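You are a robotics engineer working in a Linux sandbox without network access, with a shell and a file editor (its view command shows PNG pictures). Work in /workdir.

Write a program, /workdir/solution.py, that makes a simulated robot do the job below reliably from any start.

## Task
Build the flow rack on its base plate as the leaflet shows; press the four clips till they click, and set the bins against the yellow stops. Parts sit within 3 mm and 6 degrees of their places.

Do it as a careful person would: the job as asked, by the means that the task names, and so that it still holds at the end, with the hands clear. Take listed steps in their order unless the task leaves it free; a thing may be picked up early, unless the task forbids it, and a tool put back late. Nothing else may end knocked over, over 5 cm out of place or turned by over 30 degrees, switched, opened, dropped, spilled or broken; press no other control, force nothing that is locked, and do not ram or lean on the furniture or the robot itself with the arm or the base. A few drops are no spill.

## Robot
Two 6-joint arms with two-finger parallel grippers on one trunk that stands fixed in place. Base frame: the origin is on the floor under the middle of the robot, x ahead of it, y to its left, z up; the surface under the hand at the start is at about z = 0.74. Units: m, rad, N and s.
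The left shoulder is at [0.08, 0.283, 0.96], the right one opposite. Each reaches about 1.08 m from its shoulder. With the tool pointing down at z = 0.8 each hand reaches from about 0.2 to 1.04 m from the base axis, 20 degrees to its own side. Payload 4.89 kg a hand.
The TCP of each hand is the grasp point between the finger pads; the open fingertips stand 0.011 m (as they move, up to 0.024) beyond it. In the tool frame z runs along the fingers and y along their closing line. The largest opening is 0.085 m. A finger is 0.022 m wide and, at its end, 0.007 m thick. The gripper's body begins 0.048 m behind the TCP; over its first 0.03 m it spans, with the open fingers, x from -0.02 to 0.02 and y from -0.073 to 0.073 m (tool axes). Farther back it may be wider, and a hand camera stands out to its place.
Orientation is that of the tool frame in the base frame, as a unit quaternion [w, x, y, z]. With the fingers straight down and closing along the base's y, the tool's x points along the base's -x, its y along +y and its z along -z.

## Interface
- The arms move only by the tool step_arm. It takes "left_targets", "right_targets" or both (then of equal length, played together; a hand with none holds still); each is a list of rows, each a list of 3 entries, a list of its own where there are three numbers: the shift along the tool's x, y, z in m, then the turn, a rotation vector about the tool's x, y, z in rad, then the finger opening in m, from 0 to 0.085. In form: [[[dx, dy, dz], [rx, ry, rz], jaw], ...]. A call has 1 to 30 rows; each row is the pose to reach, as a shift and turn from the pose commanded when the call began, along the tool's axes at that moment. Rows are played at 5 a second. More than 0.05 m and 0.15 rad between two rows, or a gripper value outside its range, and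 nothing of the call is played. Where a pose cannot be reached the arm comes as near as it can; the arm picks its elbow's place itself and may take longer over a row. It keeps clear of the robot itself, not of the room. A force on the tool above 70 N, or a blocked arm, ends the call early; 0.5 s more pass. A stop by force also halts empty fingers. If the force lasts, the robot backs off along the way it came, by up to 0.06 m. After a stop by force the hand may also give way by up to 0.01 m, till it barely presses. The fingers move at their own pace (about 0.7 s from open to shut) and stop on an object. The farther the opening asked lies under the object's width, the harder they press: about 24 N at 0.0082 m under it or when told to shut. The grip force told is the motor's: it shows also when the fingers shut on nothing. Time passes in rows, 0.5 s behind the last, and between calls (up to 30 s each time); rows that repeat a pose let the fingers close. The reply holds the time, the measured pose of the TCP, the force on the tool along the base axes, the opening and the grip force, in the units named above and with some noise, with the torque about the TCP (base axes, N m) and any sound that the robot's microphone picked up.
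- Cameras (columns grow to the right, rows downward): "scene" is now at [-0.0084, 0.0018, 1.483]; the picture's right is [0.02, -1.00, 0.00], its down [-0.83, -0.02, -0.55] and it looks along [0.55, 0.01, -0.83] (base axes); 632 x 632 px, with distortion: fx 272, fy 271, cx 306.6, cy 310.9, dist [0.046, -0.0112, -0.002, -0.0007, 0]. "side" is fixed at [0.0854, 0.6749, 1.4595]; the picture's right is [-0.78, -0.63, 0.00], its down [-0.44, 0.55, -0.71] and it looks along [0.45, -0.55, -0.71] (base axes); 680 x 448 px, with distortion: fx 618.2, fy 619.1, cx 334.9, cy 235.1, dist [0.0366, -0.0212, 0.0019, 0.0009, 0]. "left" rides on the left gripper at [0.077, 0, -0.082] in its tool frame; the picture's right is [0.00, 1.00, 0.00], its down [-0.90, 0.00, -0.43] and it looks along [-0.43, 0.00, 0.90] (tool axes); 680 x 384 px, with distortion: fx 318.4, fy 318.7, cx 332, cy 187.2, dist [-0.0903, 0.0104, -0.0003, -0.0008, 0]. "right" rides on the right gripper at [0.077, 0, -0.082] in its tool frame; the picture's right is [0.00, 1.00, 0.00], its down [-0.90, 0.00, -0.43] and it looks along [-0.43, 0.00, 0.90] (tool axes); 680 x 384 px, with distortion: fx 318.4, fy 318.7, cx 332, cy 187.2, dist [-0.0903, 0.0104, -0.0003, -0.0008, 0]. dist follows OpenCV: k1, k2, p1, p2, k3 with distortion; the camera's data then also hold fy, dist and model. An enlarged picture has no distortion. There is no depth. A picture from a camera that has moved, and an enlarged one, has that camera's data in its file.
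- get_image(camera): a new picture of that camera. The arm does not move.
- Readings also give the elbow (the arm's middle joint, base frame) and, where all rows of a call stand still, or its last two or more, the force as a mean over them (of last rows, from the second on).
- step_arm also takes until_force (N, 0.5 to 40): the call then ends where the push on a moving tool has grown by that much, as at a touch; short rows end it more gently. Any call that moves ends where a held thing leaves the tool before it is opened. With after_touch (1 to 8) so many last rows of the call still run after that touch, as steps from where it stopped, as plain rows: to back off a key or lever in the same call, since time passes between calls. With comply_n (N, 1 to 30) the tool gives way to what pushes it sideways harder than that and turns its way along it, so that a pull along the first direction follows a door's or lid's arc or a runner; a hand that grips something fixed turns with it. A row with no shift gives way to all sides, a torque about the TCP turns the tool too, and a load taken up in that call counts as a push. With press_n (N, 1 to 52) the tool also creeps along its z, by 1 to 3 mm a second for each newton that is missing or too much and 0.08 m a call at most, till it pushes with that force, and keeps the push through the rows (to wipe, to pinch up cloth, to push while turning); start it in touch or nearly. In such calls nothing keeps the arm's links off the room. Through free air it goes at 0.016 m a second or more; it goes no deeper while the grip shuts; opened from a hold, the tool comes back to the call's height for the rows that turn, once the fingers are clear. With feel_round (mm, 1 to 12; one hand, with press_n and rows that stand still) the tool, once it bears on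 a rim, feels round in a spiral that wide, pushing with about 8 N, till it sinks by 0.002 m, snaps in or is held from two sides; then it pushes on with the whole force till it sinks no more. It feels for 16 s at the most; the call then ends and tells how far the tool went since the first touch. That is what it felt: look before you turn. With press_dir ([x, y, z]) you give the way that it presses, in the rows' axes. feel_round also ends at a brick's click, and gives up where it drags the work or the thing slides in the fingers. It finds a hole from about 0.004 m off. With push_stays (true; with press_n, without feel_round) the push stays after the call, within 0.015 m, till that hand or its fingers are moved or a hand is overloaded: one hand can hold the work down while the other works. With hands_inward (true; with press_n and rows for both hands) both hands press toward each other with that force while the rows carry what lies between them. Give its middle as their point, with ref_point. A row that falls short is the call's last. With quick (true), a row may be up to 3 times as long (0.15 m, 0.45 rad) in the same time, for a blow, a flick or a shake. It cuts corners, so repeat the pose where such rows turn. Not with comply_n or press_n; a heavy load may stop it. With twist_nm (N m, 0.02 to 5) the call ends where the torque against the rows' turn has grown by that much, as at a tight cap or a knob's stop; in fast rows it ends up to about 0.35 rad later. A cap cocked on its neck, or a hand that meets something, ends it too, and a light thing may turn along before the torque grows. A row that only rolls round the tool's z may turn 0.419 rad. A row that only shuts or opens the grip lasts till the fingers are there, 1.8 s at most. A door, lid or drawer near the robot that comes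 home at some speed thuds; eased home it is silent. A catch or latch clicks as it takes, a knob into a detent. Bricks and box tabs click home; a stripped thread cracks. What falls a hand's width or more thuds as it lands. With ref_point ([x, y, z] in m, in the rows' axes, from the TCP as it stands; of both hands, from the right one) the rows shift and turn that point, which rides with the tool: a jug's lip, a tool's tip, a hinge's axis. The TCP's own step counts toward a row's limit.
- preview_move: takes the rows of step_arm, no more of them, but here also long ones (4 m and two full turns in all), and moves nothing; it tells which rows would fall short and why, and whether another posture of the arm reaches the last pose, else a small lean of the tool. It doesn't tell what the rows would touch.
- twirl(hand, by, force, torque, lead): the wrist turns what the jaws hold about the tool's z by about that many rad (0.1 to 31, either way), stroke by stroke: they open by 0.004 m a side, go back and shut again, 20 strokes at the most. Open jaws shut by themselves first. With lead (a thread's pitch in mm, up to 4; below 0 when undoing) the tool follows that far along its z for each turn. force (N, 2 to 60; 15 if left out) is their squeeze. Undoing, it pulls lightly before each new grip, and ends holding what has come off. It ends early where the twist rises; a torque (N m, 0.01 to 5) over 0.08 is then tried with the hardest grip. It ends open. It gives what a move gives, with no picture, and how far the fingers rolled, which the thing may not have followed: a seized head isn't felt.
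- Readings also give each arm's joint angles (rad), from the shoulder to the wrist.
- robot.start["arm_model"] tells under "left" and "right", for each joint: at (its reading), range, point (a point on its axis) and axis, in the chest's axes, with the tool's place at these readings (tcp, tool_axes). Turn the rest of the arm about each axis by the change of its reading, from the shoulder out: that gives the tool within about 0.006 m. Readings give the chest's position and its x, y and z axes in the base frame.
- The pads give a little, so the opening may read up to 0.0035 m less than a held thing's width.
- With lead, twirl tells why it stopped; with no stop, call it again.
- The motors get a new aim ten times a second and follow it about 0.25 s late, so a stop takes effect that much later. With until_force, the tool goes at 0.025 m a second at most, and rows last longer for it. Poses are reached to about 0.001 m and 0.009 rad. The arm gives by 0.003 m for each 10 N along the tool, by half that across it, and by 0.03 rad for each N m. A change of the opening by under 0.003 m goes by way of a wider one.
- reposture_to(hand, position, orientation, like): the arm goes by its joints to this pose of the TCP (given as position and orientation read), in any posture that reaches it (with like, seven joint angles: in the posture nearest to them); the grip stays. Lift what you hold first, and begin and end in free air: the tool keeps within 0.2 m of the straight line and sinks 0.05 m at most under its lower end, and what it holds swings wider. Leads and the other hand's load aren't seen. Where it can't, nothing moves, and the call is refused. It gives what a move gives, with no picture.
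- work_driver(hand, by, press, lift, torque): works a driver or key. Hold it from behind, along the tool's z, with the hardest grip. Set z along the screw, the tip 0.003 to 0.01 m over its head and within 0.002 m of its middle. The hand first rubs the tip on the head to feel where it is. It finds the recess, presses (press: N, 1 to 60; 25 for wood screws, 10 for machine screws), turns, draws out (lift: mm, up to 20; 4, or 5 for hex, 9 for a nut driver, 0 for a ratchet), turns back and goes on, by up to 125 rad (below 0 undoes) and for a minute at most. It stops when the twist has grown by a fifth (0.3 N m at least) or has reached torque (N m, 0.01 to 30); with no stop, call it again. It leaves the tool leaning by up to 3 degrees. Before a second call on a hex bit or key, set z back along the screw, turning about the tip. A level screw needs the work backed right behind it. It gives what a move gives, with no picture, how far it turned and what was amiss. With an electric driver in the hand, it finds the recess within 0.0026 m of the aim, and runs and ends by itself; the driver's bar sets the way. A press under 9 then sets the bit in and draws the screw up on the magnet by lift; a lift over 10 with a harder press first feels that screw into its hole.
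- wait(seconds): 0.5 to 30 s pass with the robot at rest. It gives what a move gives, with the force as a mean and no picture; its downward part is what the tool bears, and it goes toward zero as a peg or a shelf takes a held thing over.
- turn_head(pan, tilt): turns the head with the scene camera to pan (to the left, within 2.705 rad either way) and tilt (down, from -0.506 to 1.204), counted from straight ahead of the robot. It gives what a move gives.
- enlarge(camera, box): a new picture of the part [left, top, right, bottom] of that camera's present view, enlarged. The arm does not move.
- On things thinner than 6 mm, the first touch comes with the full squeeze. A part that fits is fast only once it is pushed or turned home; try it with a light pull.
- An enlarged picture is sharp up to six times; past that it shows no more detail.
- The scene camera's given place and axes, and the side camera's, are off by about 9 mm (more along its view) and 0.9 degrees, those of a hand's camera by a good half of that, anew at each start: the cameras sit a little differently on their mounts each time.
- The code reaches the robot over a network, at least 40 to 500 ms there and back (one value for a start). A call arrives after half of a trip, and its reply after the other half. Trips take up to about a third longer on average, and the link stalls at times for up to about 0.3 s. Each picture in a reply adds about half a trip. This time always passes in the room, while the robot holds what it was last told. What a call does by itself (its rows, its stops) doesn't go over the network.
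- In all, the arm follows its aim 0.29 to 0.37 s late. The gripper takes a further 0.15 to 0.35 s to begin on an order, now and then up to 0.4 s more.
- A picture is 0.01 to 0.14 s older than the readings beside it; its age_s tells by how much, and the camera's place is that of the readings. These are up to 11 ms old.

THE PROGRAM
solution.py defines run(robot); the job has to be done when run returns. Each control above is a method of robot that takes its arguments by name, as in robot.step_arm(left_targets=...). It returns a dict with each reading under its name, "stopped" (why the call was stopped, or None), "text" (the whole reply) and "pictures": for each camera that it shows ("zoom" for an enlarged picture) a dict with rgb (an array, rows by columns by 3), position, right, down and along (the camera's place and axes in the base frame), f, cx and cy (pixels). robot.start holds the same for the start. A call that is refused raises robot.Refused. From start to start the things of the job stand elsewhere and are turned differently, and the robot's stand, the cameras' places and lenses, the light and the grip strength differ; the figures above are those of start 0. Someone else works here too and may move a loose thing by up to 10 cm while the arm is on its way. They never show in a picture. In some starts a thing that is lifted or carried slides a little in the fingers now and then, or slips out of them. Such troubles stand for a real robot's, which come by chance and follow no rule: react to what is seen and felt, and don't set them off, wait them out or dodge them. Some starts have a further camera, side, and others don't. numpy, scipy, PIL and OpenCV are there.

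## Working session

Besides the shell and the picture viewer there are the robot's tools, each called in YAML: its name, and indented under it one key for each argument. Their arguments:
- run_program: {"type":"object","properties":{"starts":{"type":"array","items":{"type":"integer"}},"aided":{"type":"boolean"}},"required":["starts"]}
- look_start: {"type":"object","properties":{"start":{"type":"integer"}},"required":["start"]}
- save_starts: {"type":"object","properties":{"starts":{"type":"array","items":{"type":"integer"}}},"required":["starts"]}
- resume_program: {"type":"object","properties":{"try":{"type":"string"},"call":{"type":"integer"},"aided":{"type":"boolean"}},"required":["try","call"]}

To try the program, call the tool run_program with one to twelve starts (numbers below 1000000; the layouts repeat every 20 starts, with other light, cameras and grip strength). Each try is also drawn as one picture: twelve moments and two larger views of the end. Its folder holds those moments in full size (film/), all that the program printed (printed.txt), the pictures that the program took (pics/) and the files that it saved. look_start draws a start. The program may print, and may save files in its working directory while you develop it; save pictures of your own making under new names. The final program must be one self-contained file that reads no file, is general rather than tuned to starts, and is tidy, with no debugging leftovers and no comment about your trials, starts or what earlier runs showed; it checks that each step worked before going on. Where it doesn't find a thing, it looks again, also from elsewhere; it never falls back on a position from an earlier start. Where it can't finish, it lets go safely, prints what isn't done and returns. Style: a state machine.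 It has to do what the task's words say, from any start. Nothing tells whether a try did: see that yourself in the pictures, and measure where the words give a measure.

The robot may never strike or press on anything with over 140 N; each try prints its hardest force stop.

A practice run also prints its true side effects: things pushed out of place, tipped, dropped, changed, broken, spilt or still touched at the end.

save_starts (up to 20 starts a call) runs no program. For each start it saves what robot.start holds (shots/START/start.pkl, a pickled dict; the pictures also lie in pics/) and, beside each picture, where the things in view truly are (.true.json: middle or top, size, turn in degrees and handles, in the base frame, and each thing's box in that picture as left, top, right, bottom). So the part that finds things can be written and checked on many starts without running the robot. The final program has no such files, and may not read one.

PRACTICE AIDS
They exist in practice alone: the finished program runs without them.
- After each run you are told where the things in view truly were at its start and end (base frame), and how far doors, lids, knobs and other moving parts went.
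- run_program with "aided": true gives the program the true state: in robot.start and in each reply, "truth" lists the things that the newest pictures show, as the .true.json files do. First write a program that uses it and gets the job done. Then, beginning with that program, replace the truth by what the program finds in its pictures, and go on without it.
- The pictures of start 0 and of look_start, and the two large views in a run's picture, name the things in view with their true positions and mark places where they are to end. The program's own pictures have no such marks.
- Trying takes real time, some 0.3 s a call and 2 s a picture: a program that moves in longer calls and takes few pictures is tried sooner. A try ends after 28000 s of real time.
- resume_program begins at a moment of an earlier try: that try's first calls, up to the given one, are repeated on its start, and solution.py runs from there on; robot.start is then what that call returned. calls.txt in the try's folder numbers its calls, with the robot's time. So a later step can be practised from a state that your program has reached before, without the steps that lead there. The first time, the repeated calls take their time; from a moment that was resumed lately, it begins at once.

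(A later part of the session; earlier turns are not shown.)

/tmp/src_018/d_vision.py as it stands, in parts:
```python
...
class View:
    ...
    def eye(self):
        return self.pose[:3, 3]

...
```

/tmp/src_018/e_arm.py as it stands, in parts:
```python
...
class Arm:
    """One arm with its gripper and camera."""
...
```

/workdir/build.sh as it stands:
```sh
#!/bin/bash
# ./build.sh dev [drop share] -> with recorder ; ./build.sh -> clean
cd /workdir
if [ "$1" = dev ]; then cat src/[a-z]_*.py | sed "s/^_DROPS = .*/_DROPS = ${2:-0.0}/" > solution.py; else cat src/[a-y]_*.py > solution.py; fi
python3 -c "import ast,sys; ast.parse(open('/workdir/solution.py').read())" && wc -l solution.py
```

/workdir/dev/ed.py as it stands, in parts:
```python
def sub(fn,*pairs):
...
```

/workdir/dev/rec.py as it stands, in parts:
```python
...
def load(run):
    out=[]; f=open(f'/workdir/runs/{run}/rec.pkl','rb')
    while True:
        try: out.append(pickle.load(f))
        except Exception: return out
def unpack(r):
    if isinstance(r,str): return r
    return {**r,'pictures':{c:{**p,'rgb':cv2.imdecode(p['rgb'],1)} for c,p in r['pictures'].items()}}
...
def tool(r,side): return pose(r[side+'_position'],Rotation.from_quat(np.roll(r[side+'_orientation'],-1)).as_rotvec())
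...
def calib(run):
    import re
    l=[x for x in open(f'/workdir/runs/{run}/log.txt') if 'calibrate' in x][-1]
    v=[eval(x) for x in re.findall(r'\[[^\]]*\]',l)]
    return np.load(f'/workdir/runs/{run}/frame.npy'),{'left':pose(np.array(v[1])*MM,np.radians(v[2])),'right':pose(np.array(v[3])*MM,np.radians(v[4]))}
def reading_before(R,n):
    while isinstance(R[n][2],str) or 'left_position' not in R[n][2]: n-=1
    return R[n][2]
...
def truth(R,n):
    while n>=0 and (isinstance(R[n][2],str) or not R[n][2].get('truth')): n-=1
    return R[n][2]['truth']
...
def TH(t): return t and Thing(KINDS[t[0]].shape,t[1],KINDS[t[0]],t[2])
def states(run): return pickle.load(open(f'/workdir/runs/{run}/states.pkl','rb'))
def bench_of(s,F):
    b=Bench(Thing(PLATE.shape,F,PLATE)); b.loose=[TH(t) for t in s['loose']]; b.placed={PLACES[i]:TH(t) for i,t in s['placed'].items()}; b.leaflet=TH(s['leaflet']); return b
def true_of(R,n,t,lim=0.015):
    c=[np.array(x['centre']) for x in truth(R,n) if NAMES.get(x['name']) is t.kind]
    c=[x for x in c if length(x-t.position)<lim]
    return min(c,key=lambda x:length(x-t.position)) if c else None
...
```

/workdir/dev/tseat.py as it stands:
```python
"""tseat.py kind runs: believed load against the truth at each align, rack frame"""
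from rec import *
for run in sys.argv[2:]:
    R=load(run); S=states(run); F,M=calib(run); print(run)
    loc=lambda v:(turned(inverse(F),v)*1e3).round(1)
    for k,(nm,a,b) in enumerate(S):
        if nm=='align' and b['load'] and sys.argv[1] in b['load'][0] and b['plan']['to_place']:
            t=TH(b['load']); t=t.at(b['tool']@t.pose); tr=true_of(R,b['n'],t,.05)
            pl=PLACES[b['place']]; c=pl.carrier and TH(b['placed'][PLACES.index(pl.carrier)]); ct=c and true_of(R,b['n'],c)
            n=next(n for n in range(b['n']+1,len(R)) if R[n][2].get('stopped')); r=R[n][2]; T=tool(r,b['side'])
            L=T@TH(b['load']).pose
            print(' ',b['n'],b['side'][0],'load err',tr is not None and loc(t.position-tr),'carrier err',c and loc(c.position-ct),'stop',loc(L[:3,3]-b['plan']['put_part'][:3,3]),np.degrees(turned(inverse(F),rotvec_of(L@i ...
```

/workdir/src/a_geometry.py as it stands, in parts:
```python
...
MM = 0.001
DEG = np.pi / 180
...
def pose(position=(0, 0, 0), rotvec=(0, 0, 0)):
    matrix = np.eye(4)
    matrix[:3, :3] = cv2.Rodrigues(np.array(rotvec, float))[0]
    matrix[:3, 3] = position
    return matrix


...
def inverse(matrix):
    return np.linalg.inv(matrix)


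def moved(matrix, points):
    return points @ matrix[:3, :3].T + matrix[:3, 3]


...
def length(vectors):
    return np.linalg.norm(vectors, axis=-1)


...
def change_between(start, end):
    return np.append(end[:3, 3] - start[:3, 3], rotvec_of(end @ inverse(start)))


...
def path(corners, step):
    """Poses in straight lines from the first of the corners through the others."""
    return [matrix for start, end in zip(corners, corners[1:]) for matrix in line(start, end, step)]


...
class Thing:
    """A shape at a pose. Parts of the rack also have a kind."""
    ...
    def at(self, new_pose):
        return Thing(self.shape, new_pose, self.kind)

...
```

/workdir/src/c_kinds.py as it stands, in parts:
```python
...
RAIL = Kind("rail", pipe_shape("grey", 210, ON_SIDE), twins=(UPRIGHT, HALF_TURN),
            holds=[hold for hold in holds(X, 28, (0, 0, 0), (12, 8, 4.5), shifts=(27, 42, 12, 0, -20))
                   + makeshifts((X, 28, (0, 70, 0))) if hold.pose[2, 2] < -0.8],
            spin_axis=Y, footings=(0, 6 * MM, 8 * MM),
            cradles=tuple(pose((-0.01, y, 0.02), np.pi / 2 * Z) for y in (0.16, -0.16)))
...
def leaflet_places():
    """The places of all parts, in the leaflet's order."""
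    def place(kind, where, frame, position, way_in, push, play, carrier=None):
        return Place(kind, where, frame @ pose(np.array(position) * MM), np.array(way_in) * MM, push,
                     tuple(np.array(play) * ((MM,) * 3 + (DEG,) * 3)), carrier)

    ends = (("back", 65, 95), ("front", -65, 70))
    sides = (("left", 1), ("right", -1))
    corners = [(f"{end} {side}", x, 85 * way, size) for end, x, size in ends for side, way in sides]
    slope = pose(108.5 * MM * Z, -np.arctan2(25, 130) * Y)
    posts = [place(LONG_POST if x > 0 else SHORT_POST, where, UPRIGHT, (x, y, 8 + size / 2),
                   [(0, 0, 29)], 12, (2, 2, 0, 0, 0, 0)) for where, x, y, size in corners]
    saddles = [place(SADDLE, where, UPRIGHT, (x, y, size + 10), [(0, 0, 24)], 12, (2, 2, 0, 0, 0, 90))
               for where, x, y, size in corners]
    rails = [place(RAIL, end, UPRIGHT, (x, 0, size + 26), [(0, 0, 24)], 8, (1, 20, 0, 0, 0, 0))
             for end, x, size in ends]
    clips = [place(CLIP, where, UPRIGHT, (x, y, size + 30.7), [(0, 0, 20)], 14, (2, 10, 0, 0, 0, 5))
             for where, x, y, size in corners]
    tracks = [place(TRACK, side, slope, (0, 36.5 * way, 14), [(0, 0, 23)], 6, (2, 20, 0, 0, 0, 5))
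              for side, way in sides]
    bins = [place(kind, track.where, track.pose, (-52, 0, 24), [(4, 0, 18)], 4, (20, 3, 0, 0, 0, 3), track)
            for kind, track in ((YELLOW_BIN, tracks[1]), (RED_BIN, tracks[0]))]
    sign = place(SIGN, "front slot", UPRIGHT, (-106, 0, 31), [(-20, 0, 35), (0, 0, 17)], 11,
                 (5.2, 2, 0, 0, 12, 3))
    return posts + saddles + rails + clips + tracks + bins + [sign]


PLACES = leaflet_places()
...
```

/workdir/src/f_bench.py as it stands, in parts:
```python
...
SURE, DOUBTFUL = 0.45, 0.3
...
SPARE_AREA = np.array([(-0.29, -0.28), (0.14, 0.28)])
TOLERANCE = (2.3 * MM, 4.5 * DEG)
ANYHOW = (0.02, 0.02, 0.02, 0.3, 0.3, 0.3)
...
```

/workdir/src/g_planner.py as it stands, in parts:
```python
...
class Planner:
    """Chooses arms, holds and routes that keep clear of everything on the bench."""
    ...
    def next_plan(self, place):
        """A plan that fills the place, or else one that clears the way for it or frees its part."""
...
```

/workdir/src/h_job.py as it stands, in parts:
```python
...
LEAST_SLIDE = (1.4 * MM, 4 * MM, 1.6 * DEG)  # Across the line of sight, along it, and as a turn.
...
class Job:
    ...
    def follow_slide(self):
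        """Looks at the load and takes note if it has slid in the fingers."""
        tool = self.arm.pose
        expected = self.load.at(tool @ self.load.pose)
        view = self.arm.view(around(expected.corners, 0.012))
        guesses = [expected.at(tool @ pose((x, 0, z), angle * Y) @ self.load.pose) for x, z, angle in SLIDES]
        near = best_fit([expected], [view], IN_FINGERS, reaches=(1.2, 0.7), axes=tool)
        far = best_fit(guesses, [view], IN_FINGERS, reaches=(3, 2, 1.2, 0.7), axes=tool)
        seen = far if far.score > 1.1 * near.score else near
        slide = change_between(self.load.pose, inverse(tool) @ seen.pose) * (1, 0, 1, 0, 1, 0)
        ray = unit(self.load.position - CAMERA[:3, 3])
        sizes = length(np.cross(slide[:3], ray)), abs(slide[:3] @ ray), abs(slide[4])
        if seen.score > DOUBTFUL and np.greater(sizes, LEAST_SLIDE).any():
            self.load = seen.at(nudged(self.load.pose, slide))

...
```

```bash
cd /workdir/dev && export OMP_NUM_THREADS=1; cat > trail.py <<'EOF'
"""rail's lengthwise error through the steps"""
from rec import *
for run in sys.argv[1:]:
    R=load(run); S=states(run); F,M=calib(run)
    for k,(nm,a,b) in enumerate(S):
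        if nm=='verify' and PLACES[a['place']].kind is RAIL:
            j=max(i for i in range(k) if S[i][0]=='grasp'); g=S[j][2]; al=[s for s in S[j:k] if s[0]=='align'][-1]; se=[s for s in S[j:k] if s[0]=='seat'][-1][2]
            pl=PLACES[a['place']]; y=lambda L,T:round((inverse(F)@T@TH(L).pose)[1,3]*1e3,1)
            fin=b['placed'].get(a['place']); part=TH(g['plan']['part']); tr=true_of(R,S[j][1]['n'],part)
            sg=np.sign((inverse(F)@se['tool']@TH(se['load']).pose)[1,1]*(inverse(part.pose)@g['tool']@TH(g['load']).pose)[1,1])
            tr2=true_of(R,b['n'],TH(fin)) if fin else None
            print(run,al[2]['n'],a['side'][0],'hold',(TH(g['load']).position*1e3).round(1),'tilt',round(np.degrees(np.arccos(-g['tool'][2,2].clip(-1,1)))),'z',round(moved(inverse(F),part.position)[2]*1e3),'pick err',tr is not None and round(sg*moved(inverse(part.pose),tr)[1]*1e3,1),'pick tool',round(sg*(inverse(part.pose)@g['tool']@TH(g['load']).pose)[1,3]*1e3,1),'| at seat: first load',y(g['load'],se['tool']),'last load',y(se['load'],se['tool']),'| measured',fin and y(fin,np.eye(4)),'true',tr2 is not None and round(moved(inverse(F),tr2)[1]*1e3,1))
EOF
python3 trail.py $(cd ../runs; ls -d 030_* 027_*); python3 rec.py 030_start136 p 221 226 276 254
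```

```text
027_start57 194 l hold [-27.4   0.   12. ] tilt 0 z 22 pick err 0.0 pick tool -0.0 | at seat: first load -0.3 last load -0.3 | measured 0.2 true 0.2
027_start57 210 l hold [-27.    0.   12.6] tilt 0 z 22 pick err -0.1 pick tool 0.0 | at seat: first load -0.2 last load -0.2 | measured -0.3 true 0.3
027_start60 251 l hold [-26.2   0.   11.7] tilt 0 z 14 pick err -0.8 pick tool 0.0 | at seat: first load 0.2 last load 0.2 | measured 0.2 true 0.1
027_start60 267 l hold [-26.9   0.   12.7] tilt 0 z 20 pick err -0.9 pick tool -0.0 | at seat: first load 0.2 last load -0.4 | measured -0.0 true -0.5
027_start61 250 l hold [-28.4   0.   10.1] tilt 0 z 22 pick err -0.4 pick tool 0.1 | at seat: first load 0.1 last load 0.1 | measured -0.8 true -0.6
027_start61 266 l hold [-26.9   0.   15.7] tilt 15 z 20 pick err 0.8 pick tool -0.2 | at seat: first load -0.4 last load -0.4 | measured 1.3 true 1.4
027_start63 202 r hold [-26.2   0.   11.7] tilt 0 z 22 pick err 0.5 pick tool 0.0 | at seat: first load -0.0 last load -0.0 | measured -0.1 true 0.5
027_start63 218 r hold [-26.7   0.   11.5] tilt 0 z 20 pick err 0.7 pick tool 0.0 | at seat: first load 0.1 last load -0.0 | measured -0.1 true 0.6
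027_start64 281 r hold [-27.2   0.   12. ] tilt 0 z 20 pick err -0.4 pick tool -0.1 | at seat: first load -0.3 last load -0.3 | measured -0.1 true -0.4
027_start64 297 r hold [-27.1   0.   10.9] tilt 0 z 20 pick err -0.2 pick tool -0.1 | at seat: first load -0.4 last load -0.4 | measured -0.1 true -0.6
027_start65 194 r hold [-26.9   0.   12.1] tilt 0 z 20 pick err -0.4 pick tool 0.0 | at seat: first load -0.0 last load -0.0 | measured -0.2 true -0.6
027_start65 212 r hold [-26.5   0.   17.3] tilt 15 z 22 pick err -0.7 pick tool -0.0 | at seat: first load -0.3 last load -0.3 | measured -0.4 true -0.5
027_start66 206 l hold [-27.4   0.   11.8] tilt 0 z 22 pick err -0.1 pick tool -0.1 | at seat: first load -0.4 last load -0.4 | measured 0.1 true -0.1
027_start66 222 l hold [-26.8   0.   11.7] tilt 0 z 20 pick err 0.1 pick tool -0.1 | at seat: first load -0.6 last load -0.6 | measured -0.2 true 0.1
027_start67 198 l hold [-27.3   0.   12. ] tilt 0 z 22 pick err -0.3 pick tool 0.0 | at seat: first load -0.2 last load -0.2 | measured -0.0 true 0.6
027_start67 214 l hold [-27.    0.   11.5] tilt 0 z 20 pick err -0.8 pick tool 0.0 | at seat: first load -0.1 last load -0.1 | measured -0.1 true -0.1
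030_start122 210 l hold [-41.4   0.   11.4] tilt 0 z 22 pick err -0.2 pick tool -0.0 | at seat: first load -0.7 last load -0.7 | measured -0.3 true -0.1
030_start122 226 l hold [-27.   0.  11.] tilt 0 z 20 pick err -0.1 pick tool 0.1 | at seat: first load 0.3 last load 0.3 | measured 0.1 true -0.1
030_start128 256 r hold [-40.4   0.    9.1] tilt 33 z 22 pick err -0.3 pick tool 0.1 | at seat: first load -0.9 last load -0.9 | measured -1.2 true -0.4
030_start128 272 r hold [-26.4   0.   19.1] tilt 0 z 14 pick err -0.4 pick tool 0.1 | at seat: first load -0.4 last load -0.4 | measured -1.1 true -1.0
030_start131 206 l hold [-25.1   0.   10.7] tilt 0 z 22 pick err 0.0 pick tool -0.3 | at seat: first load -0.4 last load -0.4 | measured -0.0 true 0.5
030_start131 222 l hold [-26.6   0.   11.8] tilt 0 z 20 pick err 0.3 pick tool 0.7 | at seat: first load 0.8 last load 0.8 | measured -0.9 true -0.2
030_start135 249 l hold [-27.5   0.   12.1] tilt 0 z 20 pick err 0.3 pick tool 0.2 | at seat: first load -0.0 last load -0.0 | measured -0.6 true 0.4
030_start135 297 r hold [-26.8   0.   11.5] tilt 1 z 21 pick err 0.5 pick tool 0.0 | at seat: first load 0.4 last load 0.0 | measured 1.6 true 1.8
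030_start136 205 l hold [-24.5   0.   10.6] tilt 0 z 20 pick err -0.6 pick tool 0.0 | at seat: first load 1.2 last load 0.3 | measured 0.7 true 0.7
030_start136 276 l hold [-28.9   0.   13.6] tilt 13 z 21 pick err -0.2 pick tool -0.1 | at seat: first load 1.7 last load 1.1 | measured 1.5 true 2.3
030_start137 195 l hold [-27.1   0.   12.7] tilt 0 z 22 pick err -0.8 pick tool 0.0 | at seat: first load -0.2 last load -0.2 | measured -0.7 true -1.3
030_start137 211 l hold [-25.1   0.   12.2] tilt 0 z 20 pick err -0.1 pick tool 0.1 | at seat: first load -0.1 last load -0.1 | measured 0.2 true -0.6
030_start138 218 r hold [-25.    0.   12.1] tilt 0 z 22 pick err -0.5 pick tool 0.0 | at seat: first load 0.7 last load 0.7 | measured 0.1 true 0.6
030_start138 234 r hold [-26.7   0.   11.6] tilt 0 z 20 pick err -0.1 pick tool 0.0 | at seat: first load 0.2 last load 0.2 | measured 0.5 true 0.9
030_start139 204 l hold [-28.3   0.    8.2] tilt 0 z 22 pick err 0.9 pick tool -0.3 | at seat: first load -0.4 last load -0.4 | measured 0.1 true 0.6
030_start139 220 l hold [-27.5   0.   12.2] tilt 0 z 20 pick err -0.4 pick tool -0.1 | at seat: first load 0.2 last load 0.2 | measured 0.2 true 0.1
```

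View /tmp/a.png

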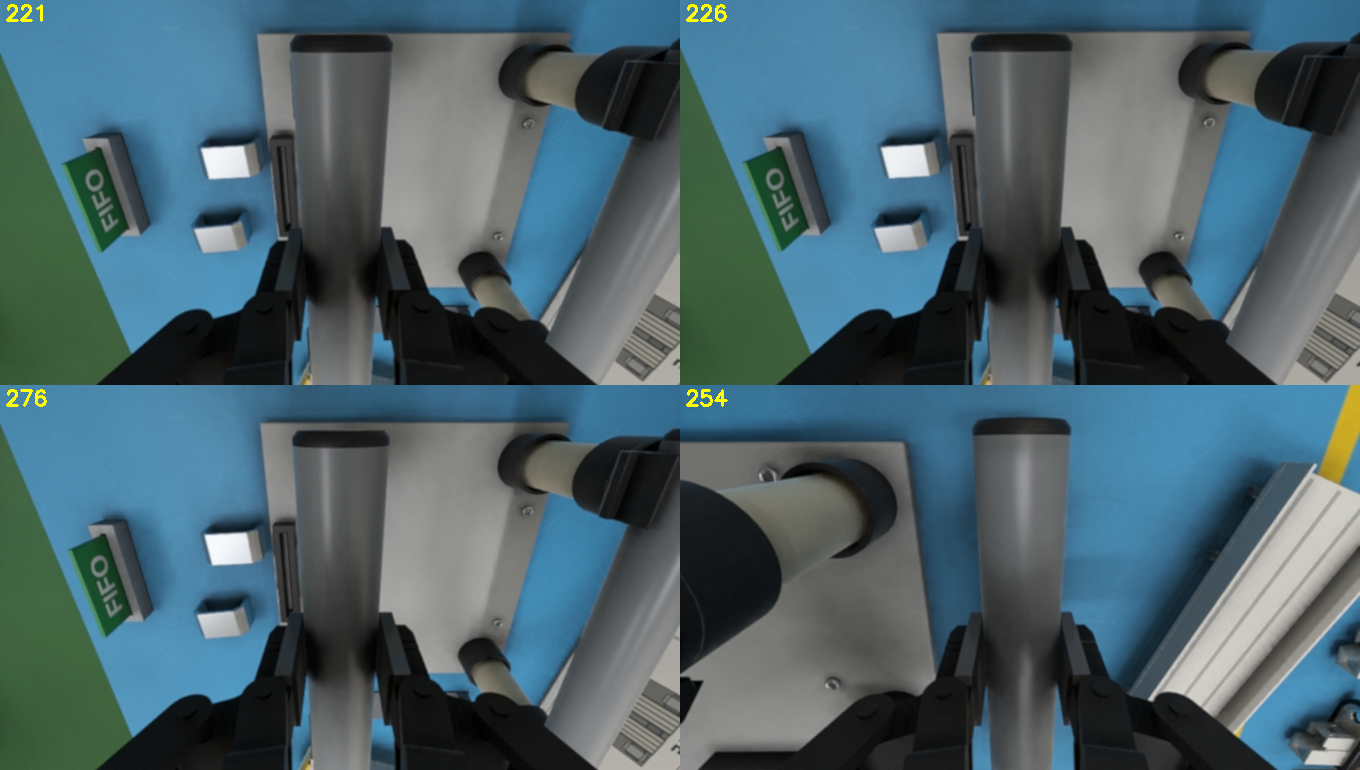

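```bash
cd /workdir/dev && export OMP_NUM_THREADS=1; cat > tslide2.py <<'EOF'
from rec import *
n=0
for run in sys.argv[1:]:
    try: S=states(run); F,M=calib(run)
    except Exception: continue
    R=load(run)
    for k,(nm,a,b) in enumerate(S):
        if nm=='align' and a['load'] and b['load'] and S[k-2][0]=='grasp':
            t0=TH(a['load']); t1=TH(b['load']); tr=true_of(R,b['n'],t0.at(b['tool']@t0.pose),.03)
            if tr is None: continue
            n+=1; d=(moved(inverse(b['tool']),tr)-t0.position)*1e3; e=change_between(t0.pose,t1.pose)
            if length(d[[0,2]])>3 or length(e[:3])>.002 or abs(e[4])>.03: print(run,b['n'],t0.kind.name,'true',d[[0,2]].round(1),'seen',(e[[0,2]]*1e3).round(1),np.degrees(e[4]).round(1))
print(n)
EOF
(cd ../runs; ls -d 030_* 027_* 026_* 025_* 024_* 023_* 022_* 021_* 2>/dev/null) | xargs -P2 -n20 python3 tslide2.py
```

```text
030_start135 297 rail true [0.4 2.2] seen [-0.3  1.6] 1.9
030_start136 221 rail true [-0.3 -0.4] seen [-0.9 -4.6] -1.1
030_start137 147 saddle true [-0.7  2.1] seen [0.2 3.6] 0.6
030_start137 413 sign true [ 0.1 -1.9] seen [0.1 0.2] -2.2
030_start139 116 blue post true [0.  8.4] seen [0.3 6.8] -0.1
030_start139 300 track true [0.3 5.2] seen [-0.3  4.6] 2.2
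030_start139 351 red bin true [0.6 7.2] seen [-0.5  7.6] -0.1
117
022_start62 578 saddle true [0.8 5.3] seen [0.3 5.3] -0.1
022_start62 692 saddle true [0.1 5.1] seen [0.1 4.7] -0.6
027_start60 139 rail true [-0.3  7.3] seen [0.3 5.4] 7.5
027_start60 193 saddle true [-0.7  4.9] seen [0.2 3.5] 0.3
027_start60 267 rail true [-1.3  3.5] seen [-0.5  2.4] 3.2
027_start60 447 red bin true [-0.4  6.1] seen [-0.2  5.8] 0.3
027_start63 218 rail true [0.9 3.2] seen [-0.1  1.6] 2.5
027_start63 327 yellow bin true [1.4 6.5] seen [0.2 6.7] -0.1
027_start65 145 saddle true [-0.4  4.4] seen [-0.3  3.5] 1.4
027_start67 346 red bin true [0.2 4.9] seen [-0.3  6.3] -0.2
282
```

```bash
cd /workdir/dev && for r in ../runs/030_*; do grep " inspect" $r/log.txt | sed 's/.*rai\(.*rai\)/rai\1/; s/cli[^ ]* //g'; done; grep -A8 "choose   red bin" ../runs/030_start122/log.txt | cut -c1-170;  grep -A8 "choose   yellow bin" ../runs/030_start122/log.txt | cut -c1-170; OMP_NUM_THREADS=1 python3 tseat.py bin $(cd ../runs; ls -d 030_*)
```

```text
rai0.83/0.4 rai0.85/0.2 tra0.80/0.9 tra0.75/0.7 yel0.91/0.9 red0.82/2.2 sig0.86/1.2
rai0.84/1.3 rai0.87/1.2 tra0.76/0.4 tra0.71/0.4 yel0.85/1.4 red0.83/0.4 sig0.87/1.3
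rai0.88/0.4 rai0.83/1.0 tra0.82/0.5 tra0.72/0.4 yel0.90/0.4 red0.84/1.3 sig0.87/0.5
rai0.83/0.6 rai0.82/1.7 tra0.81/0.5 tra0.76/0.5 yel0.87/1.2 red0.85/0.7 sig0.89/0.2
rai0.81/0.8 rai0.83/1.5 tra0.77/0.7 tra0.76/0.6 yel0.91/1.1 red0.86/0.5 sig0.83/0.3
rai0.85/0.9 rai0.76/0.5 tra0.79/0.3 tra0.76/0.8 yel0.88/0.7 red0.84/1.3 sig0.88/0.9
rai0.84/0.5 rai0.84/0.6 tra0.78/1.0 tra0.78/0.8 yel0.86/1.1 red0.81/0.8 sig0.82/1.6
rai0.83/0.1 rai0.86/0.2 tra0.85/0.5 tra0.77/0.2 yel0.90/1.0 red0.84/0.7 sig0.88/0.3
#344    696+0   c0.1  choose   red bin (left) right red bin at [386.5, 168.6, 760.3] -> red bin (left) h0.0 w48 tilt 0/11 gap 6.0/6.0
#346    696+11  c0.2  approach s0.85->0.87 [1.5, 0.9, 0.0]
#350    707+9   c0.0  grasp    w48.0
#353    716+5   c0.1  carry    
#355    722+0   c0.7  align    inhand [-0.1, 0.5, 0.4] [-0.0, 0.4, 0.1] s0.90
#356    722+8   c0.0  seat     off [-0.7, 0.6, 0.5] [-0.1, -0.1, -0.1] F[-0.1, 1.2, -1.0] click False
#359    729+4   c0.0  release  >VERIFY 
#361    734+0   c0.2  verify   >CHOOSE s0.82 [-0.4, 2.2, 0.0] [-0.0, 0.0, -0.6]
#362    734+0   c0.4  choose   sign (front slot) right sign at [492.0, -59.2, 765.3] -> sign (front slot) h0.0 w70 tilt 30/30 gap 6.0/6.0
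#327    664+0   c0.2  choose   yellow bin (right) right yellow bin at [691.9, -137.3, 760.3] -> yellow bin (right) h0.0 w48 tilt 0/11 gap 6.0/6.0
#329    664+5   c0.1  approach s0.92->0.93 [-0.3, 0.7, 0.0]
#332    669+9   c0.0  grasp    w48.2
#335    678+6   c0.1  carry    
#337    684+0   c0.7  align    inhand [-0.1, 0.3, 0.7] [0.0, -0.0, 0.2] s0.93
#338    684+8   c0.0  seat     off [-0.1, -0.1, 0.5] [0.2, 0.2, 0.1] F[-0.1, -0.1, -0.7] click False
#341    692+4   c0.0  release  >VERIFY 
#343    696+0   c0.2  verify   >CHOOSE s0.91 [0.4, 0.8, -0.0] [0.0, 0.0, -0.1]
#344    696+0   c0.1  choose   red bin (left) right red bin at [386.5, 168.6, 760.3] -> red bin (left) h0.0 w48 tilt 0/11 gap 6.0/6.0
030_start122
  338 r load err [-0.7  0.5 -0.7] carrier err [ 0.7  0.5 -0.4] stop [ 4.3 -0.7  0.9] [-0.1  0.  -0.3] F [-1. -0.  1.] release
  356 r load err [ 1.2 -0.1 -0.7] carrier err [ 0.6 -0.2 -0.4] stop [ 4.2 -0.3  1. ] [-0.2  0.   0.2] F [0. 1. 0.] release
030_start128
  411 r load err [-0.3 -0.2  0.4] carrier err [ 0.5 -0.7  0.1] stop [4.2 0.1 0.9] [ 0.  -0.1  0.2] F [-1. -0.  1.] release
  428 r load err [-0.4  0.1 -0.5] carrier err [ 0.3 -1.   0. ] stop [4. 0. 1.] [-0.1 -0.1  0.1] F [-0.  0.  2.] release
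030_start131
  339 l load err [ 0.6 -0.7 -0. ] carrier err [ 0.6 -0.6 -0.3] stop [ 4.3 -0.1  1.3] [ 0.1 -0.1  0.1] F [-1.  0.  1.] release
  356 l load err [-0.2  0.1 -0.6] carrier err [ 1.3 -0.5 -0.3] stop [ 4.1 -0.6  0.7] [-0.   0.1 -0.1] F [-1. -1.  1.] release
030_start135
  414 r load err [ 0.4  0.2 -0.8] carrier err [ 0.8  0.  -0.8] stop [3.4 0.4 0.9] [-0.1 -0.   0.1] F [-1. -0.  1.] release
  431 r load err [ 0.   0.6 -0.4] carrier err [ 1.  -0.9 -0.7] stop [3.4 0.3 0.9] [-0.1 -0.  -0.1] F [-0.  1.  1.] release
030_start136
  410 r load err [-0.1 -0.   0.1] carrier err [0.7 0.3 0.1] stop [ 4.1 -0.4  0.9] [-0.1 -0.1  0.3] F [-0.  0.  1.] release
  428 r load err [-0.  -0.  -0.1] carrier err [0.2 0.6 0. ] stop [4.6 0.7 0.7] [-0.1 -0.   0.1] F [-0.  1.  1.] release
030_start137
  352 r load err [ 0.1 -0.1 -1.9] carrier err [-0.5  0.7 -1.7] stop [4.6 0.2 1.6] [0.1 0.  0. ] F [-1.  0.  1.] release
  369 r load err [-0.6 -0.  -1.4] carrier err [ 0.6  0.6 -1.7] stop [4.5 0.5 0.8] [-0.1  0.1 -0.2] F [-1. -0.  1.] release
030_start138
  360 r load err [ 0.9  0.2 -0.4] carrier err [ 0.2  0.7 -0.4] stop [3.8 0.1 1.7] [ 0.   0.1 -0.2] F [-0. -0.  1.] release
  377 r load err [ 0.4 -0.1 -0.7] carrier err [-0.4  0.4 -0.5] stop [ 4.4 -0.1  1. ] [-0.   0.1  0.2] F [-0. -0.  1.] release
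030_start139
  333 r load err [ 0.2 -0.2  0.7] carrier err [0.7 0.6 0.4] stop [ 3.7 -0.4  1.1] [ 0.1  0.  -0.3] F [-0.  1.  1.] release
  351 r load err [ 1.2 -0.3 -0.2] carrier err [ 0.2 -0.1  0.3] stop [4.2 0.1 0.1] [-0.1 -0.2 -0.1] F [-0. -0.  0.] release
```

```bash
cd /workdir/dev && export OMP_NUM_THREADS=1; cat > ttrack2.py <<'EOF'
from rec import *
A=[]
for run in sys.argv[2:]:
    R=load(run); S=states(run); F,M=calib(run)
    for k,(nm,a,b) in enumerate(S):
        if nm=='release' and PLACES[a['place']].kind.name==sys.argv[1] and a['plan']['to_place']:
            pl=PLACES[a['place']]; L=TH(a['load']); fin=S[k+1][2]['placed'].get(a['place'])
            if not fin: continue
            ys=[(inverse(F)@tool(R[n][2],a['side'])@L.pose-pl.pose)[1,3]*1e3 for n in (S[k-2][1]['n'],a['n']-1,a['n'],a['n']+1)]
            A.append([*ys,(inverse(F)@fin[1]-pl.pose)[1,3]*1e3])
A=np.array(A); print(A.round(1).T); print('sd',A.std(0).round(2),'corr',np.corrcoef(A.T)[-1].round(2), 'resid',(A[:,-1:]-A).std(0).round(2))
EOF
python3 ttrack2.py track $(cd ../runs; ls -d 030_* 027_*); python3 ttrack2.py rail $(cd ../runs; ls -d 030_* 027_*)
```

```text
[[-0.1 -0.3 -0.4 -1.2 -0.1  0.7  1.2  1.1  0.6 -0.1 -0.4  2.   1.   0.3  0.6  0.5  0.5  0.8  0.4  0.1  0.5  0.2 -0.1  0.2  0.   0.7 -1.6  1.3  0.3 -0.3  0.5 -0.2]
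 [-0.3 -0.4 -0.2  0.6 -0.3 -0.5 -0.5  0.9  0.7 -0.1 -0.5  0.5  0.5 -0.1  1.   0.4  0.2 -0.4 -0.2 -0.1 -0.6 -0.9  0.4 -0.6 -0.3  0.5  0.4  0.2  0.1  1.3 -0.1 -0.3]
 [-0.2  0.1 -0.1  0.4 -0.  -0.6 -0.7  1.5  0.1 -0.   0.2 -0.1 -0.2  0.7  0.2  0.6  0.7 -0.2  0.7  0.   0.2  0.1  0.9  0.4 -0.6 -0.7  0.4 -0.6  0.1  0.8 -0.1  0.2]
 [-0.2  0.1 -0.1  0.2 -0.1 -0.6 -0.6  1.3  0.1 -0.   0.2 -0.9 -0.2  0.7  0.3  0.6  0.3  0.1  0.8  0.1 -0.3  0.8  1.4 -0.5 -0.6  0.   0.4 -0.6  0.6  0.8 -0.1  0.3]
 [-0.2  0.  -0.1  0.3  0.3 -0.2 -0.5  0.9  0.6 -0.3  0.6  0.2  0.7  1.1  0.2  0.6  0.9  0.8  0.7  0.   0.1  0.4  0.6 -0.5 -0.1  0.1  1.  -0.2  0.2  1.  -0.2  0.4]]
sd [0.69 0.53 0.49 0.53 0.45] corr [-0.18  0.41  0.65  0.7   1.  ] resid [0.89 0.53 0.39 0.39 0.  ]
[[-0.2  0.  -0.4 -0.7  0.5 -0.5 -0.2 -1.8  0.5  0.9  0.1  1.  -0.9 -0.6  0.1 -0.9 -0.5 -0.6  1.2  0.4  0.3  1.2 -0.2 -0.9 -0.3  0.1  0.2 -0.7  0.1 -0.5  0.3 -0.1]
 [-0.2  0.  -0.2 -0.2  0.8  0.3  0.1  1.  -0.4  0.1 -0.4  0.5  0.2 -0.2 -0.7  0.5 -0.5  0.8  0.7  0.3 -0.   0.1  0.3  0.2  0.7  1.1  0.2  0.2  0.6  1.2  0.4  0. ]
 [-0.3 -0.2  0.2 -0.4  0.1 -0.4 -0.  -0.  -0.3 -0.4 -0.  -0.3 -0.4 -0.6 -0.2 -0.1 -0.7  0.3 -0.9 -0.4 -0.4  0.8 -0.   0.   0.3  1.1 -0.2 -0.1  0.7  0.2 -0.4  0.2]
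 [-0.3 -0.2 -0.   0.6  0.1 -0.1  0.1 -0.  -0.3 -0.4 -0.  -0.4 -0.2 -0.5 -0.1 -0.1  0.  -0.2 -0.9 -0.4 -0.4  0.1 -0.   1.5  0.3  1.  -0.3 -0.1  0.7  0.3 -0.4  0.9]
 [ 0.2 -0.3  0.2 -0.  -0.8  1.3 -0.1 -0.1 -0.1 -0.1 -0.2 -0.4  0.1 -0.2 -0.  -0.1 -0.3  0.1 -1.2 -1.1 -0.  -0.9 -0.6  1.6  0.7  1.5 -0.7  0.2  0.1  0.5  0.1  0.2]]
sd [0.66 0.46 0.42 0.48 0.63] corr [-0.48  0.16  0.35  0.64  1.  ] resid [1.11 0.72 0.63 0.49 0.  ]
```

```bash
cd /workdir/dev && export OMP_NUM_THREADS=1; cat > /tmp/e.py <<'EOF'
import sys; sys.path.insert(0,'/workdir/dev')
from ed import sub
sub('f_bench.py','TOLERANCE = (2.3 * MM, 4.5 * DEG)','TOLERANCE = (2.2 * MM, 4.5 * DEG)')
sub('c_kinds.py','36.5 * way','36.1 * way')
sub('h_job.py',
'''"""Looks at the load and takes note if it has slid in the fingers."""''',
'''"""Looks at the load and takes note if it has slid in the fingers, which it never does upward."""''',
'''        if seen.score > DOUBTFUL and np.greater(sizes, LEAST_SLIDE).any():''',
'''        if seen.score > DOUBTFUL and slide[2] > -3 * MM and np.greater(sizes, LEAST_SLIDE).any():''')
EOF
python3 /tmp/e.py; cat > tplan2.py <<'EOF'
from rec import *
for run in sys.argv[2:]:
    R=load(run); S=states(run); F,M=calib(run); i=int(sys.argv[1])
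    nm,a,b=[s for s in S if s[0]=='choose' and s[1]['place']==i][-1]; out=[]
    for dy in (-1.5,-.7,0,.7):
        bench=bench_of(a,F); p=PLACES[14]; bench.placed[p]=Thing(p.kind.shape,F@pose(dy*MM*Y)@p.pose,p.kind)
        class Rb: start=unpack(R[0][2])
        arms=[Arm(Rb,'left'),Arm(Rb,'right')]
        for x in arms: x.reply=reading_before(R,a['n']); x.aim=x.pose
        pl=Planner(bench,arms).next_plan(PLACES[i]); out.append(pl and f"h{pl.hold.cost} j{(pl.put.jaw-pl.hold.width)*500:.1f} g{pl.put.gap*1e3:.1f} {bool(pl.target.place)}")
    x=[x for x in truth(R,len(R)-1) if 'sign' in x['name']]
    print(run,*out,sep=' | ')
EOF
python3 tplan2.py 15 $(cd ../runs; ls -d 030_*)
```

```text
030_start122 | h3.0 j1.9 g1.9 True | h3.0 j3.5 g3.5 True | h3.0 j3.5 g3.5 True | h3.0 j6.0 g3.9 True
030_start128 | h3.0 j1.9 g1.9 True | h3.0 j3.5 g3.5 True | h3.0 j3.5 g3.5 True | h3.0 j6.0 g3.9 True
030_start131 | h3.0 j1.9 g1.9 True | h3.0 j3.5 g3.5 True | h3.0 j3.5 g3.5 True | h3.0 j6.0 g3.9 True
030_start135 | h3.0 j1.9 g1.9 True | h3.0 j3.5 g3.5 True | h3.0 j3.5 g3.5 True | h3.0 j6.0 g3.9 True
030_start136 | h3.0 j1.9 g1.9 True | h3.0 j3.5 g3.5 True | h3.0 j3.5 g3.5 True | h3.0 j6.0 g3.9 True
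030_start137 | h3.0 j1.9 g1.9 True | h3.0 j3.5 g3.5 True | h3.0 j3.5 g3.5 True | h3.0 j6.0 g3.9 True
030_start138 | h3.0 j1.9 g1.9 True | h3.0 j3.5 g3.5 True | h3.0 j3.5 g3.5 True | h3.0 j6.0 g3.9 True
030_start139 | h3.0 j1.9 g1.7 True | h3.0 j3.5 g3.5 True | h3.0 j3.5 g3.5 True | h3.0 j6.0 g3.9 True
```

```bash
cd /workdir && ./build.sh dev
```

```text
2367 solution.py
```

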